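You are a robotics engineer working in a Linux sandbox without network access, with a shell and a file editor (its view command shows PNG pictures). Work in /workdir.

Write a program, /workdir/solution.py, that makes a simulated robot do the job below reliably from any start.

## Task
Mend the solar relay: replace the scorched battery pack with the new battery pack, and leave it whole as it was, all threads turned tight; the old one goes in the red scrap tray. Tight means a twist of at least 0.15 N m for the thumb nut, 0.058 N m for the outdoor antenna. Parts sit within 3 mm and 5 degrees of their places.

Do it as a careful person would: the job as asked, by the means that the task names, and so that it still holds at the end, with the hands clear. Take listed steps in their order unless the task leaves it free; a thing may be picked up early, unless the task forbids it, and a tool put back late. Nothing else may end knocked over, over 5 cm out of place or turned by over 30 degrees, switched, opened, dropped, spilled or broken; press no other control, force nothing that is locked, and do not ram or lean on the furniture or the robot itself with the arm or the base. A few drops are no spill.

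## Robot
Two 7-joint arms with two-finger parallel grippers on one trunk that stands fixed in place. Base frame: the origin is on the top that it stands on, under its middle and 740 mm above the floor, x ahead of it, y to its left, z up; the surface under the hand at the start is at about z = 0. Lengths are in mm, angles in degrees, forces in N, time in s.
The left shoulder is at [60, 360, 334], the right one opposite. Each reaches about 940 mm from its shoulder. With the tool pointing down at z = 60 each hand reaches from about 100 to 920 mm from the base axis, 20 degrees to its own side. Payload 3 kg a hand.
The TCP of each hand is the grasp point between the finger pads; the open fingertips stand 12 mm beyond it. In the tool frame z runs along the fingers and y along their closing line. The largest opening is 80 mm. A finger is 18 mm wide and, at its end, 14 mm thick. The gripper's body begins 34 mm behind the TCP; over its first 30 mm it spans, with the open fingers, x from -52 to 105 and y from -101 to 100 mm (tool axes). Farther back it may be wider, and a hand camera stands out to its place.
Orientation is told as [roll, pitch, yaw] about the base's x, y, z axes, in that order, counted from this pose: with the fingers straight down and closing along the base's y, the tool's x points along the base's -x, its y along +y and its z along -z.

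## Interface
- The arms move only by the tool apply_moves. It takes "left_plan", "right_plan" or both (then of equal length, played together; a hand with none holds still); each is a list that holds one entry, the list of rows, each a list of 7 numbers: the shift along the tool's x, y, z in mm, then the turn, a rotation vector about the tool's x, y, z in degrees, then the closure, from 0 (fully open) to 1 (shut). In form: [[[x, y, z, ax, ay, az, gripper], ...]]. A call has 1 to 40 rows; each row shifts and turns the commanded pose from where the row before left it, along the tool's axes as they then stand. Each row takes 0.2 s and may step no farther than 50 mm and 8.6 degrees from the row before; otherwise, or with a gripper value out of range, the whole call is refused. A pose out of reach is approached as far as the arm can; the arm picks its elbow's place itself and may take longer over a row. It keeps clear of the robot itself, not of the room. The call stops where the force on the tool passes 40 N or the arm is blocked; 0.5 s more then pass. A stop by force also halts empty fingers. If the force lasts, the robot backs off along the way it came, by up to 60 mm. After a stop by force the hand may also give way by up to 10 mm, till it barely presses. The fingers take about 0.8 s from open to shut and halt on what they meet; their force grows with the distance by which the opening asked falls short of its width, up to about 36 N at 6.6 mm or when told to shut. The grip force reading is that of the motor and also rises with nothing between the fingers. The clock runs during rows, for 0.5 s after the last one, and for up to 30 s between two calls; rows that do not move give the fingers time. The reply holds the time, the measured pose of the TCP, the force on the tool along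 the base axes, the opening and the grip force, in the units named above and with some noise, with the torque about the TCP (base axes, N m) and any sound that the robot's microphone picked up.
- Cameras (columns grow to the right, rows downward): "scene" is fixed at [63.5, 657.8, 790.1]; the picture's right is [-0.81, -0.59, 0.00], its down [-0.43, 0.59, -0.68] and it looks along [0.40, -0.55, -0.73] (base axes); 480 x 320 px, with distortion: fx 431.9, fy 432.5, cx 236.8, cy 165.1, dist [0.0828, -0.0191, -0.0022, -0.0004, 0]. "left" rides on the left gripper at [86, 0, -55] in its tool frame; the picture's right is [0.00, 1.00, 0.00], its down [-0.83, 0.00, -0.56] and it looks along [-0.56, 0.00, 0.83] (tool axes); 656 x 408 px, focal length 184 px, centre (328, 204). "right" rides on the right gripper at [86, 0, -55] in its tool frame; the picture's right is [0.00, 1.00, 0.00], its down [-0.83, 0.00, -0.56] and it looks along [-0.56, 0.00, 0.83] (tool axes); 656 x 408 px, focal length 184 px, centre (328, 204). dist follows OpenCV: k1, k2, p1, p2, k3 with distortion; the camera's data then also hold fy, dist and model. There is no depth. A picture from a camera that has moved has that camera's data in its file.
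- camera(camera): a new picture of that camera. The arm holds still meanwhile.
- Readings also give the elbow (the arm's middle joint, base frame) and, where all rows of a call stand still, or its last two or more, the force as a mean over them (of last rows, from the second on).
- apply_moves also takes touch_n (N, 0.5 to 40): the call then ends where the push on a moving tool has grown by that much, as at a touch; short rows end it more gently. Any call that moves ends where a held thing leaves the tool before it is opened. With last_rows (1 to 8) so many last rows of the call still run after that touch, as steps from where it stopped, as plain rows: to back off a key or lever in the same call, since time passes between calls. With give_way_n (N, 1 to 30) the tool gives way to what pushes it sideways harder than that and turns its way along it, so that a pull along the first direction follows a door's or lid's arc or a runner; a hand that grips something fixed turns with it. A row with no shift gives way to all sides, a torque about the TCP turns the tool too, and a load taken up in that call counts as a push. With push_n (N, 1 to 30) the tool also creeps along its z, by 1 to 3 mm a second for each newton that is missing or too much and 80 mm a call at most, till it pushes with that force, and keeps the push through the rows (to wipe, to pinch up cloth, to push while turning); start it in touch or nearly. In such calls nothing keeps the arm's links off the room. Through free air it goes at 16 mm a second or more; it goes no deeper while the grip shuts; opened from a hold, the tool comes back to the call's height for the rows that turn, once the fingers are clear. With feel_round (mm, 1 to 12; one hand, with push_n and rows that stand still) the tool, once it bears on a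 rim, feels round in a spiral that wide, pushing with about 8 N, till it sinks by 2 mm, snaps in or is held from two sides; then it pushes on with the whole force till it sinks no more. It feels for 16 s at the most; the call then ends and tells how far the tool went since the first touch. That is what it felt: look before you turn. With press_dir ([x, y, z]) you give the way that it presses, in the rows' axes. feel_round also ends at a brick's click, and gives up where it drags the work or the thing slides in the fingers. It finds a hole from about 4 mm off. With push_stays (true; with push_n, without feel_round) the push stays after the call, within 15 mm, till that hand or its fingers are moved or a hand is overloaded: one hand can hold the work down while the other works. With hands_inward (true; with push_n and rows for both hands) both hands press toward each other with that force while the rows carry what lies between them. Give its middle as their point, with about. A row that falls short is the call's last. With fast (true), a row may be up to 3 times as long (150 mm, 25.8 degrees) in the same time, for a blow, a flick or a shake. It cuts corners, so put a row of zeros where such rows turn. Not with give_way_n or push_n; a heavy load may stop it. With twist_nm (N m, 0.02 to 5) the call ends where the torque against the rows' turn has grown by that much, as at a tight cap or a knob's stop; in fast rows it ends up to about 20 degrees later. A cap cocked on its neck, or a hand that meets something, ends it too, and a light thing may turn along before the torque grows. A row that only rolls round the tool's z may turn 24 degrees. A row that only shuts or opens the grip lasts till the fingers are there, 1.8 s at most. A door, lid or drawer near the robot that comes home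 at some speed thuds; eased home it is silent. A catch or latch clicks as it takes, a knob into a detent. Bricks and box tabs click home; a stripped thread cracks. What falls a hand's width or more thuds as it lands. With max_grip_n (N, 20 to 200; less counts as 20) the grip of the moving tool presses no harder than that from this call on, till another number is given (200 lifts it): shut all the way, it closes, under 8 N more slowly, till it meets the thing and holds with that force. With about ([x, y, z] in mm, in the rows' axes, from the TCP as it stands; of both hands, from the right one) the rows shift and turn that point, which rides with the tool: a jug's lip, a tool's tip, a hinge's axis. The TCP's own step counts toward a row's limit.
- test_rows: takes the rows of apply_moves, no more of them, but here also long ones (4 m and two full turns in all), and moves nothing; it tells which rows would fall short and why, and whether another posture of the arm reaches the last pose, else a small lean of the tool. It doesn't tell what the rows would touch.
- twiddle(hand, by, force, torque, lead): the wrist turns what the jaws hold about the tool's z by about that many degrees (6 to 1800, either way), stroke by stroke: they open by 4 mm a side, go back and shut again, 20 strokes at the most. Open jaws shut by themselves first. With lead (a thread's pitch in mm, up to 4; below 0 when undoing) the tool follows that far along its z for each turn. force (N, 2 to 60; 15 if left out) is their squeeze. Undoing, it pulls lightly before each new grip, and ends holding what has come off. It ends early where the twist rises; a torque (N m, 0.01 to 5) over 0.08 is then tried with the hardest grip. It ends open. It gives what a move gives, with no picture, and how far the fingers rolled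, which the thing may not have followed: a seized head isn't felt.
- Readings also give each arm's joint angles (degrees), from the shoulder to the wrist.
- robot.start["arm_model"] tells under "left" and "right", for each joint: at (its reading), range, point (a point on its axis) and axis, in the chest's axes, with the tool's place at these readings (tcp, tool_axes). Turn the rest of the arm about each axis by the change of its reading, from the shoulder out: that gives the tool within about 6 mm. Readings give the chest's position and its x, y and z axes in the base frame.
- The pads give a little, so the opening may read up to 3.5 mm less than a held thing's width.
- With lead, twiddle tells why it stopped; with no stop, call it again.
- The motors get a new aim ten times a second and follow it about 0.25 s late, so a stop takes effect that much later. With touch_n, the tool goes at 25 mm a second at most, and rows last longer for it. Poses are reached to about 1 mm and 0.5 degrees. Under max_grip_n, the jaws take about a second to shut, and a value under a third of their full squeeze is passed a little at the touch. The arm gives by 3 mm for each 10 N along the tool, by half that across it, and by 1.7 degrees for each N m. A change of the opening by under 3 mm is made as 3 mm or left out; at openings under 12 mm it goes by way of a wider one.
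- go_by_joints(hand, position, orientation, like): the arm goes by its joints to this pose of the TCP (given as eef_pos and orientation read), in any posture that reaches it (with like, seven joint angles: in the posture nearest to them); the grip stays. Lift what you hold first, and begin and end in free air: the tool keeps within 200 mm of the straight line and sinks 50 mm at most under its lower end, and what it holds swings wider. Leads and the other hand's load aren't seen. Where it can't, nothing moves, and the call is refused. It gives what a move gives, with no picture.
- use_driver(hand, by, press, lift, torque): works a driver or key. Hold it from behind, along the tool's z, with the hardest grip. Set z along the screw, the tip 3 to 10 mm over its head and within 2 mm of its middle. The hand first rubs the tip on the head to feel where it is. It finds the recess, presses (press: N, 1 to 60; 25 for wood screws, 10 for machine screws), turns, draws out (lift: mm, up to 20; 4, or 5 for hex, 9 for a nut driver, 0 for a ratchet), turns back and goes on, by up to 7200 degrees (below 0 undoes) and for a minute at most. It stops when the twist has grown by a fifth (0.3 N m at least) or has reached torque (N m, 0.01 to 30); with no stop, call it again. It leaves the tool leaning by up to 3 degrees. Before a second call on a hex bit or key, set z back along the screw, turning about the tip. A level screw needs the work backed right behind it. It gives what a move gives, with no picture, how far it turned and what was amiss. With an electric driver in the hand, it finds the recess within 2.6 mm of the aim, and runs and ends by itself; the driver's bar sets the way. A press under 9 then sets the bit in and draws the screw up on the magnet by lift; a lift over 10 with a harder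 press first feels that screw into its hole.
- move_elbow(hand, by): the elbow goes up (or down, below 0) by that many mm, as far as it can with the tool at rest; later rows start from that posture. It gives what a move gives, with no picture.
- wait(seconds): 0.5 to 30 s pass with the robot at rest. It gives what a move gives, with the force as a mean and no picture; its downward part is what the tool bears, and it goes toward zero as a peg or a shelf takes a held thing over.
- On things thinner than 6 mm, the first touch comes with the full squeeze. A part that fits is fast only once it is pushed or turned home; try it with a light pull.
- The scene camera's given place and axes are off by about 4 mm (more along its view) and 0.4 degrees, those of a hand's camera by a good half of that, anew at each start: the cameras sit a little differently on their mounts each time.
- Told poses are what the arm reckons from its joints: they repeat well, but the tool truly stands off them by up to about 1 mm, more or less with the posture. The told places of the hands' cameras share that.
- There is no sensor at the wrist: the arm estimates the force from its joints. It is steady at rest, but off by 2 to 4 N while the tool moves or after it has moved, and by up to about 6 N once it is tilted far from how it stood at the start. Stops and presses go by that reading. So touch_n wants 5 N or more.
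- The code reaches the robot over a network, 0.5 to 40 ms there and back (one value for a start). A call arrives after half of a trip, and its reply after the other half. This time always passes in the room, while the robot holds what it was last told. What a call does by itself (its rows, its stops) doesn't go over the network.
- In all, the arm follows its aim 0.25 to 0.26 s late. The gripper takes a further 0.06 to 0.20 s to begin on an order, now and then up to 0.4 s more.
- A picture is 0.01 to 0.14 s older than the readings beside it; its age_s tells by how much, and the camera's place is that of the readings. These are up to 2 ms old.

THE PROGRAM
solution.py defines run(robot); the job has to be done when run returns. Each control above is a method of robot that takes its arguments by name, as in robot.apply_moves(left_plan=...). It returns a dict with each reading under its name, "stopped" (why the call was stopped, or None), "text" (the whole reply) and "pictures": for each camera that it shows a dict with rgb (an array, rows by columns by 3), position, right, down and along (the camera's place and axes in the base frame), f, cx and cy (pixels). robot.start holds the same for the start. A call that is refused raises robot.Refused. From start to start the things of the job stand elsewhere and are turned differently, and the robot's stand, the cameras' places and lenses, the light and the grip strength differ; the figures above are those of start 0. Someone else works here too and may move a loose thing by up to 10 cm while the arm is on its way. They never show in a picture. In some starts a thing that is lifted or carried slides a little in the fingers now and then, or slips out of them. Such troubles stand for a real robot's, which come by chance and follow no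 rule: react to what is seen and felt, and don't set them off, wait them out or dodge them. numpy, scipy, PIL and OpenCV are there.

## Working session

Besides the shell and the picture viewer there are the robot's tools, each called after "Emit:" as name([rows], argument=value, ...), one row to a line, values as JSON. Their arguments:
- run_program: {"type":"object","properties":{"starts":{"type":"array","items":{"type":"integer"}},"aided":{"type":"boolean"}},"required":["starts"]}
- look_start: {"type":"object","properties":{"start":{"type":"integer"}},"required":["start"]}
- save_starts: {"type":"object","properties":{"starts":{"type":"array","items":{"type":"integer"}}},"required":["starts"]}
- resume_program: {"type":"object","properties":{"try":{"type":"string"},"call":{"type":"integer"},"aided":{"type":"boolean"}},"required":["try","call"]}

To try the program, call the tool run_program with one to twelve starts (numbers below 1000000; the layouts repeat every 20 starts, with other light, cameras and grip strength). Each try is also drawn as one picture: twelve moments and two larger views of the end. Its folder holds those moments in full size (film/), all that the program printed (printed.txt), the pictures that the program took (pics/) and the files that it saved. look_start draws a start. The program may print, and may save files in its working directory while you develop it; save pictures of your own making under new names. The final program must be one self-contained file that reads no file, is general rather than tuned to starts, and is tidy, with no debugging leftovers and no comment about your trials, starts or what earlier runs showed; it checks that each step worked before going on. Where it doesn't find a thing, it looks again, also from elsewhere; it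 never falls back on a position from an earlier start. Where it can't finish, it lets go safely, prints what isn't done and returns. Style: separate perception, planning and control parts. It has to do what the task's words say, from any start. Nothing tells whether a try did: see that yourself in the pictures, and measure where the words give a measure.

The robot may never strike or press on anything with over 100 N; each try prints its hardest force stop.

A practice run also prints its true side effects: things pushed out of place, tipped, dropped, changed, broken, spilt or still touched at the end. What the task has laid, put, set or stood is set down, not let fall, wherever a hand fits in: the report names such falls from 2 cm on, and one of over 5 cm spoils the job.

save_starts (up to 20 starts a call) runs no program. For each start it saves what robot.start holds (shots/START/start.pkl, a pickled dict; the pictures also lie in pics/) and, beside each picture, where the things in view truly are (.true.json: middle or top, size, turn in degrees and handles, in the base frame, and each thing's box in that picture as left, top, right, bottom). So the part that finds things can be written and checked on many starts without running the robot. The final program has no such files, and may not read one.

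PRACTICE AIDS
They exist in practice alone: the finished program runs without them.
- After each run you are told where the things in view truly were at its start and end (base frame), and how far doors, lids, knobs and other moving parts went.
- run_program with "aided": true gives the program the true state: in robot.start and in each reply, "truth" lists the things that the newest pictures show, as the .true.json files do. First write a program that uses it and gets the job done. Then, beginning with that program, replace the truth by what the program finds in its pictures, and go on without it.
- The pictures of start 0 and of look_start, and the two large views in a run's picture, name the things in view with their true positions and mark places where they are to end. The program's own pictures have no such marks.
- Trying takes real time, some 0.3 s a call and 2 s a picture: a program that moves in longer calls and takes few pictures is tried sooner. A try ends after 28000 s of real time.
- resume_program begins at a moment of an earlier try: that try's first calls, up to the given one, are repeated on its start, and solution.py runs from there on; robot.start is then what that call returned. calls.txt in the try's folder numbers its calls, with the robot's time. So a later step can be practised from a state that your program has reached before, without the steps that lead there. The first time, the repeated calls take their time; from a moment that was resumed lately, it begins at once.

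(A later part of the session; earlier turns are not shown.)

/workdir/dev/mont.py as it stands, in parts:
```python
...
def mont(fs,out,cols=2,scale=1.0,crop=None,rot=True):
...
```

View /workdir/pics/m.png

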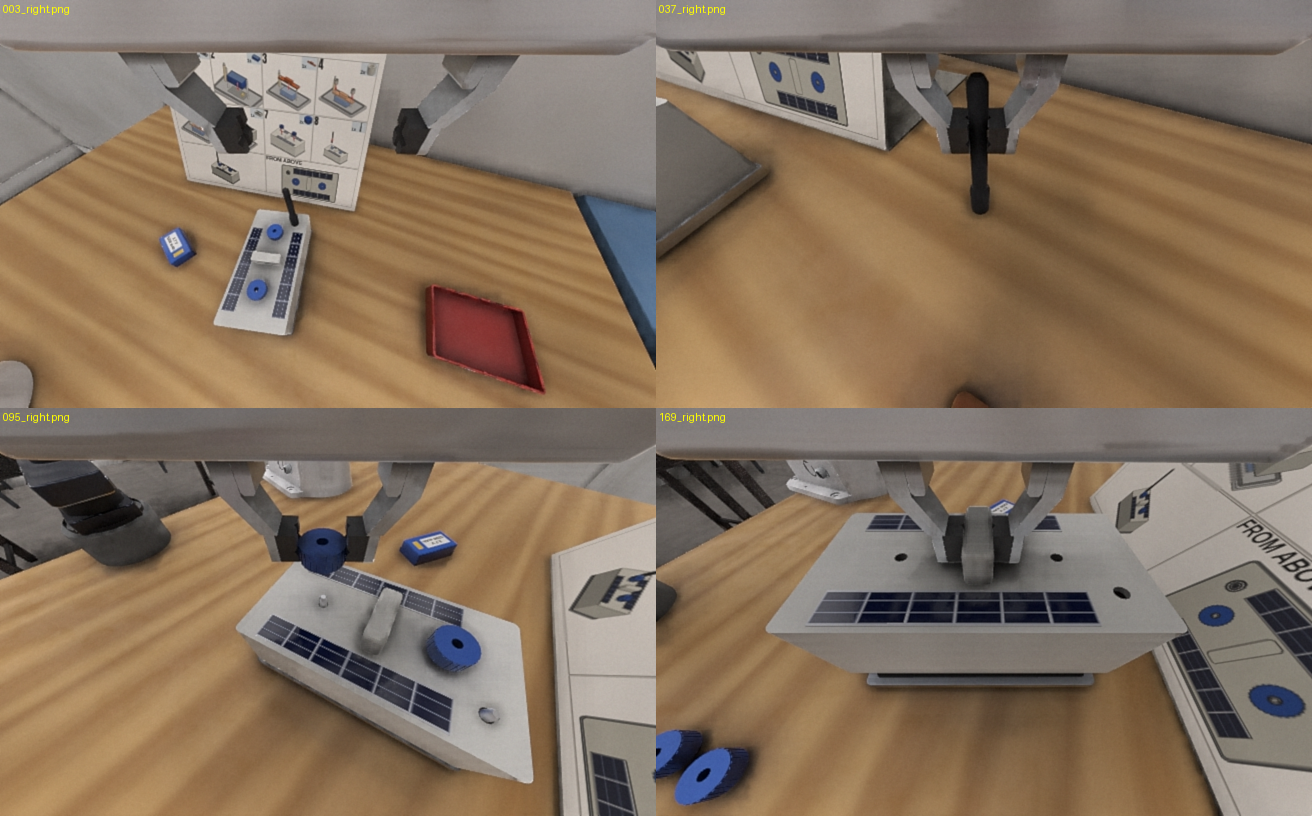

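```bash
cd /workdir && python3 -c "
import sys; sys.path.insert(0,'dev')
from mont import mont
fs=['runs/011_start0/pics/%d_right.png'%i for i in (182,188,195,209)]+['runs/012_start0/pics/%d_right.png'%i for i in (226,239)]
mont(fs,'pics/m.png',2,1.0)
fs=['runs/012_start0/pics/%d_right.png'%i for i in (250,265)]+['runs/013_start0/pics/%d_right.png'%i for i in (292,305)]+['runs/015_start0/pics/%d_right.png'%i for i in (329,363)]
mont(fs,'pics/m2.png',2,1.0)
"
```

```text
(no output)
```

View /workdir/pics/m.png

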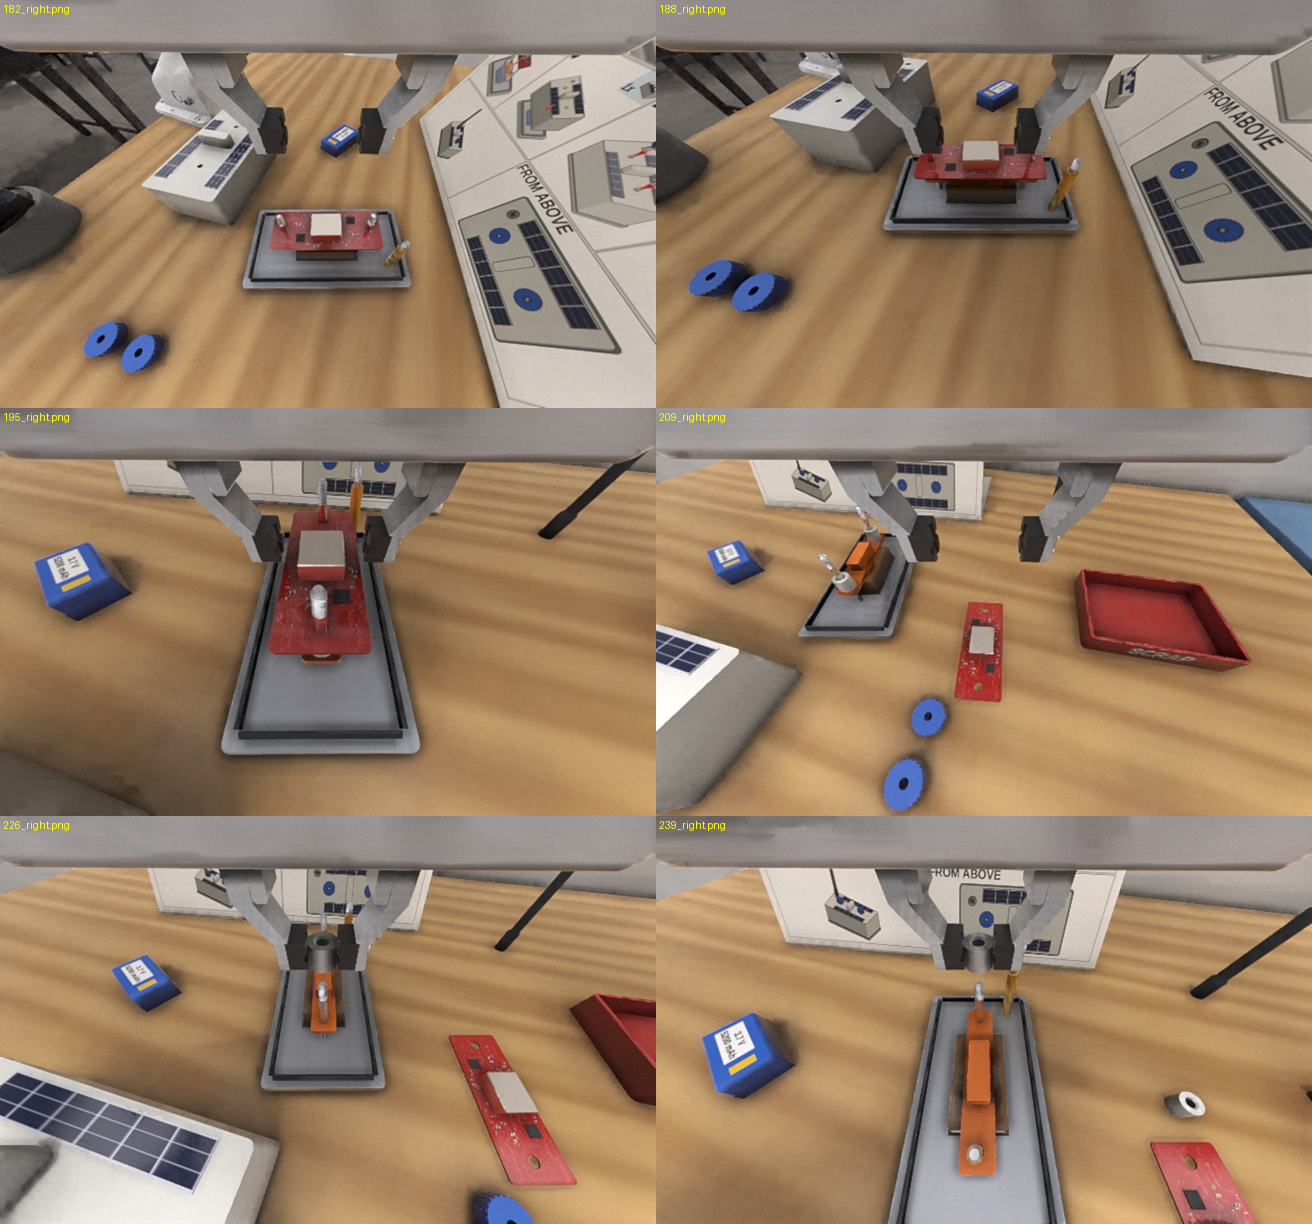

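View /workdir/pics/m2.png

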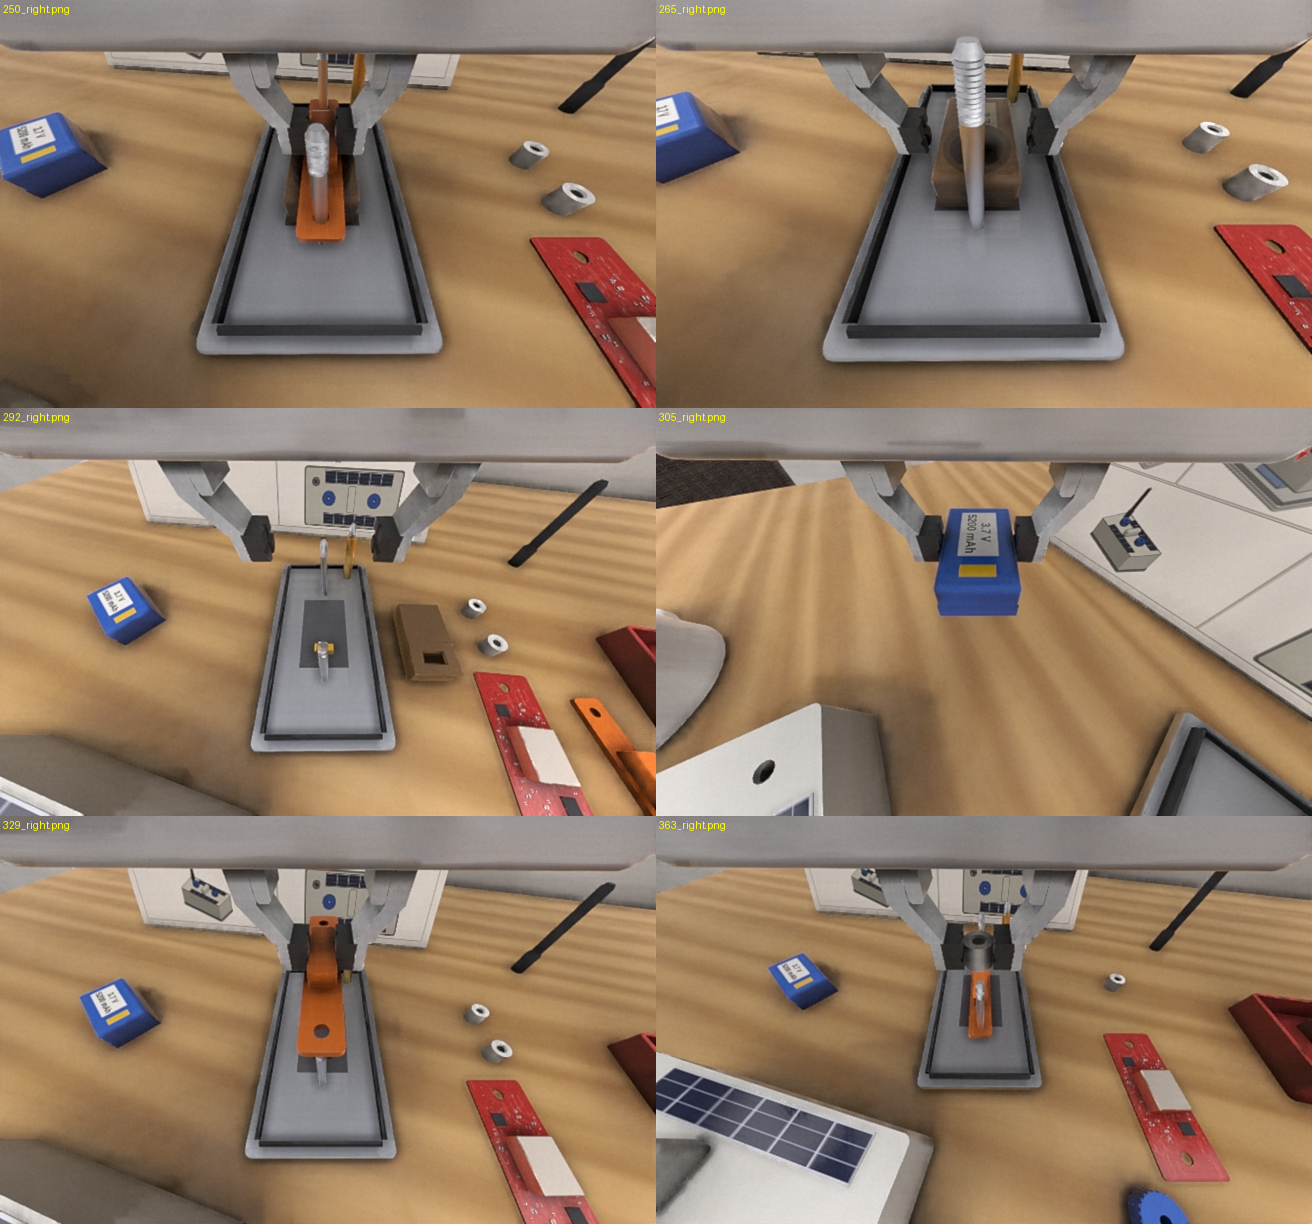

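```bash
cd /workdir && cat runs/011_start0/pics/195_right.json; echo; python3 - <<'EOF'
import pickle,numpy as np,sys
sys.path.insert(0,'dev')
from scipy.spatial.transform import Rotation as Rot
np.set_printoptions(precision=3,suppress=True)
for s in (0,1,2,7):
    d=pickle.load(open(f'shots/{s}/start.pkl','rb'))
    for h in ('left','right'):
        p=d['pictures'][h]
        R=Rot.from_euler('xyz',d[h+'_orientation'],degrees=True).as_matrix()@np.diag([-1,1,-1.])
        print(s,h,d[h+'_eef_pos'],d[h+'_orientation'],R.T@(np.array(p['position'])-d[h+'_eef_pos']),R.T@np.array(p['along']),p['f'],p['cx'],p['cy'], p['rgb'].dtype)
print({k:v for k,v in p.items() if k!='rgb'})
EOF
```

```text
{"position": [290.8, 62.7, 122.7], "right": [-0.2574, 0.9663, 0.0012], "down": [0.7985, 0.212, 0.5634], "along": [0.5441, 0.146, -0.8262], "f": 183.8, "cx": 328.0, "cy": 204.0, "age_s": 0.075}
0 left [523.8, 417.9, 319.8] [0.0, 0.0, 0.0] [ 85.1   0.5 -54.3] [-0.563 -0.     0.826] 183.8 328.0 204.0 uint8
0 right [522.4, -151.8, 365.7] [0.1, 0.0, -0.1] [ 85.501   0.446 -54.299] [-0.563  0.     0.826] 183.8 328.0 204.0 uint8
1 left [515.2, 430.5, 327.7] [0.0, 0.0, -0.1] [ 85.401   0.651 -54.6  ] [-0.562  0.001  0.827] 183.8 328.0 204.0 uint8
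1 right [644.1, -148.0, 284.6] [0.0, 0.0, 0.0] [ 86.2   0.4 -53.8] [-0.563  0.     0.827] 183.8 328.0 204.0 uint8
2 left [551.7, 367.9, 338.9] [0.0, 0.0, 0.0] [ 86.4   0.3 -54.7] [-0.562 -0.     0.827] 183.8 328.0 204.0 uint8
2 right [605.0, -121.0, 366.8] [0.0, 0.0, 0.0] [ 86.2  -0.1 -54.1] [-0.562 -0.001  0.827] 183.8 328.0 204.0 uint8
7 left [521.6, -36.4, 307.8] [0.0, 0.0, -0.1] [ 86.298  -1.151 -54.3  ] [-0.562 -0.001  0.827] 183.8 328.0 204.0 uint8
7 right [479.6, -470.9, 303.0] [0.0, 0.0, -0.1] [ 85.2    -0.349 -53.9  ] [-0.562  0.     0.827] 183.8 328.0 204.0 uint8
{'position': array([ 394.4, -471.1,  356.9]), 'right': array([0.002, 1.   , 0.   ]), 'down': array([ 0.827, -0.002,  0.562]), 'along': array([ 0.562, -0.001, -0.827]), 'f': 183.8, 'cx': 328.0, 'cy': 204.0, 'age_s': 0.032}
```

Emit:
save_starts(starts=[1003,2047,31416,77777,123458,500009,900010,654321])

```text
shots/1003: start.pkl, pics/000_scene.true.json, pics/000_right.true.json, pics/000_left.true.json
shots/2047: start.pkl, pics/000_scene.true.json, pics/000_right.true.json, pics/000_left.true.json
shots/31416: start.pkl, pics/000_scene.true.json, pics/000_right.true.json, pics/000_left.true.json
shots/77777: start.pkl, pics/000_scene.true.json, pics/000_right.true.json, pics/000_left.true.json
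shots/123458: start.pkl, pics/000_scene.true.json, pics/000_right.true.json, pics/000_left.true.json
shots/500009: start.pkl, pics/000_scene.true.json, pics/000_right.true.json, pics/000_left.true.json
shots/900010: start.pkl, pics/000_scene.true.json, pics/000_right.true.json, pics/000_left.true.json
shots/654321: start.pkl, pics/000_scene.true.json, pics/000_right.true.json, pics/000_left.true.json
```

```bash
cd /workdir && python3 -c "
import sys; sys.path.insert(0,'dev')
from mont import mont
fs=['shots/%d/pics/000_right.png'%i for i in (1003, 2047, 31416, 77777, 123458, 500009, 900010, 654321,3,5,8,9,12,13,15,19)]
mont(fs,'pics/m.png',4,0.5)
"
```

```text
(no output)
```

View /workdir/pics/m.png

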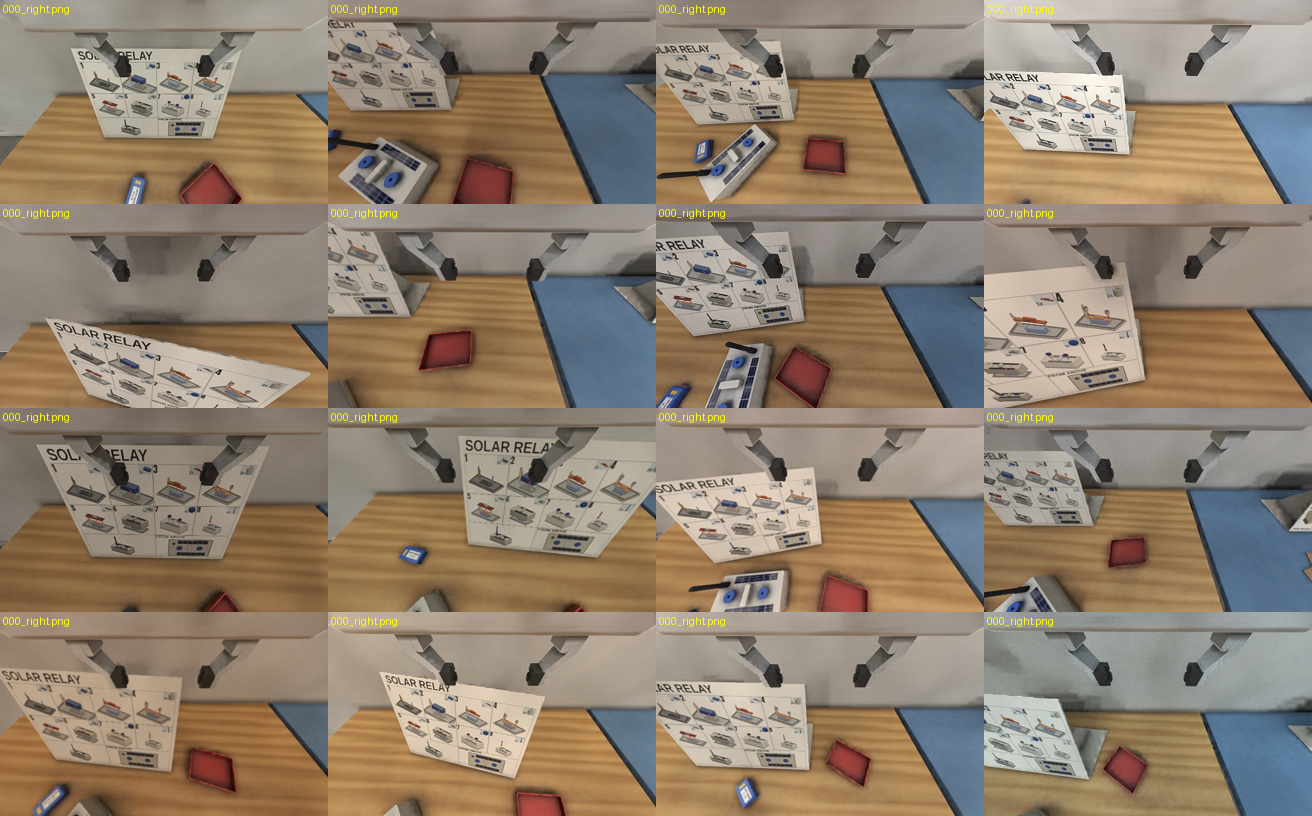

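```bash
cd /workdir && python3 - <<'EOF'
import cv2,numpy as np,glob
np.set_printoptions(precision=2,suppress=True)
def st(f):
    im=cv2.imread(f)[...,::-1].astype(np.float32)/255
    h,s,v=cv2.split(cv2.cvtColor(im,cv2.COLOR_RGB2HSV))
    w=(h>20)&(h<48)&(s>.33)&(s<.75)&(v>.2)
    wood=np.median(im[w],0); body=np.median(im[378:404,200:450].reshape(-1,3),0)
    return w.mean(),wood,body
for f in sorted(glob.glob('shots/*/pics/000_right.png'))[:14]+sorted(glob.glob('runs/01[123]*/pics/*right.png'))[::5]:
    a,w,b=st(f); print(f[:28].ljust(28),'%.2f'%a,w[1].round(2),w/w[1],b[1].round(2),b/b[1],(w/w[1])/(b/b[1]))
EOF
python3 -c "
import sys; sys.path.insert(0,'dev')
from mont import mont
fs=['runs/013_start0/pics/305_right.png','runs/015_start0/pics/329_right.png','runs/015_start0/pics/363_right.png','runs/010_start0/pics/095_right.png','runs/010_start0/pics/037_right.png','runs/015_start0/pics/429_right.png']
mont(fs,'pics/m.png',3,2.2,(228,150,428,370))
"
```

```text
shots/0/pics/000_right.png   0.25 0.49 [1.29 1.   0.68] 0.56 [1.06 1.   0.97] [1.21 1.   0.7 ]
shots/1/pics/000_right.png   0.27 0.42 [1.25 1.   0.7 ] 0.47 [1.02 1.   1.  ] [1.22 1.   0.7 ]
shots/10/pics/000_right.png  0.32 0.43 [1.31 1.   0.65] 0.45 [1.11 1.   0.92] [1.18 1.   0.7 ]
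shots/1003/pics/000_right.pn 0.39 0.49 [1.26 1.   0.65] 0.55 [1.05 1.   0.92] [1.2 1.  0.7]
shots/11/pics/000_right.png  0.38 0.51 [1.25 1.   0.64] 0.62 [1.04 1.   0.92] [1.19 1.   0.7 ]
shots/12/pics/000_right.png  0.37 0.41 [1.43 1.   0.6 ] 0.51 [1.17 1.   0.85] [1.22 1.   0.7 ]
shots/123458/pics/000_right. 0.19 0.44 [1.34 1.   0.65] 0.5 [1.09 1.   0.94] [1.23 1.   0.69]
shots/13/pics/000_right.png  0.35 0.51 [1.34 1.   0.62] 0.6 [1.11 1.   0.9 ] [1.21 1.   0.7 ]
shots/14/pics/000_right.png  0.35 0.48 [1.3  1.   0.69] 0.55 [1.06 1.   0.98] [1.22 1.   0.7 ]
shots/15/pics/000_right.png  0.29 0.52 [1.29 1.   0.65] 0.61 [1.07 1.   0.94] [1.2 1.  0.7]
shots/16/pics/000_right.png  0.21 0.45 [1.34 1.   0.64] 0.6 [1.09 1.   0.93] [1.24 1.   0.69]
shots/17/pics/000_right.png  0.38 0.47 [1.28 1.   0.64] 0.57 [1.06 1.   0.93] [1.21 1.   0.69]
shots/18/pics/000_right.png  0.17 0.35 [1.29 1.   0.66] 0.44 [1.05 1.   0.95] [1.22 1.   0.69]
shots/19/pics/000_right.png  0.25 0.5 [1.18 1.   0.7 ] 0.58 [0.97 1.   0.98] [1.21 1.   0.71]
runs/011_start0/pics/172_rig 0.29 0.5 [1.28 1.   0.69] 0.57 [1.05 1.   0.98] [1.22 1.   0.71]
runs/011_start0/pics/188_rig 0.47 0.45 [1.28 1.   0.68] 0.49 [1.06 1.   0.97] [1.21 1.   0.7 ]
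runs/011_start0/pics/206_rig 0.65 0.46 [1.29 1.   0.68] 0.49 [1.06 1.   0.97] [1.21 1.   0.7 ]
runs/012_start0/pics/216_rig 0.51 0.48 [1.28 1.   0.68] 0.54 [1.07 1.   0.98] [1.21 1.   0.7 ]
runs/012_start0/pics/230_rig 0.56 0.49 [1.3  1.   0.68] 0.58 [1.06 1.   0.98] [1.22 1.   0.69]
runs/012_start0/pics/250_rig 0.59 0.47 [1.29 1.   0.68] 0.55 [1.04 1.   0.99] [1.24 1.   0.69]
runs/013_start0/pics/272_rig 0.57 0.45 [1.29 1.   0.68] 0.53 [1.04 1.   0.99] [1.24 1.   0.69]
runs/013_start0/pics/282_rig 0.58 0.49 [1.29 1.   0.68] 0.57 [1.04 1.   0.98] [1.24 1.   0.69]
runs/013_start0/pics/298_rig 0.42 0.51 [1.27 1.   0.68] 0.57 [1.07 1.   0.97] [1.19 1.   0.7 ]
runs/013_start0/pics/309_rig 0.60 0.51 [1.29 1.   0.68] 0.59 [1.05 1.   0.99] [1.23 1.   0.69]
```

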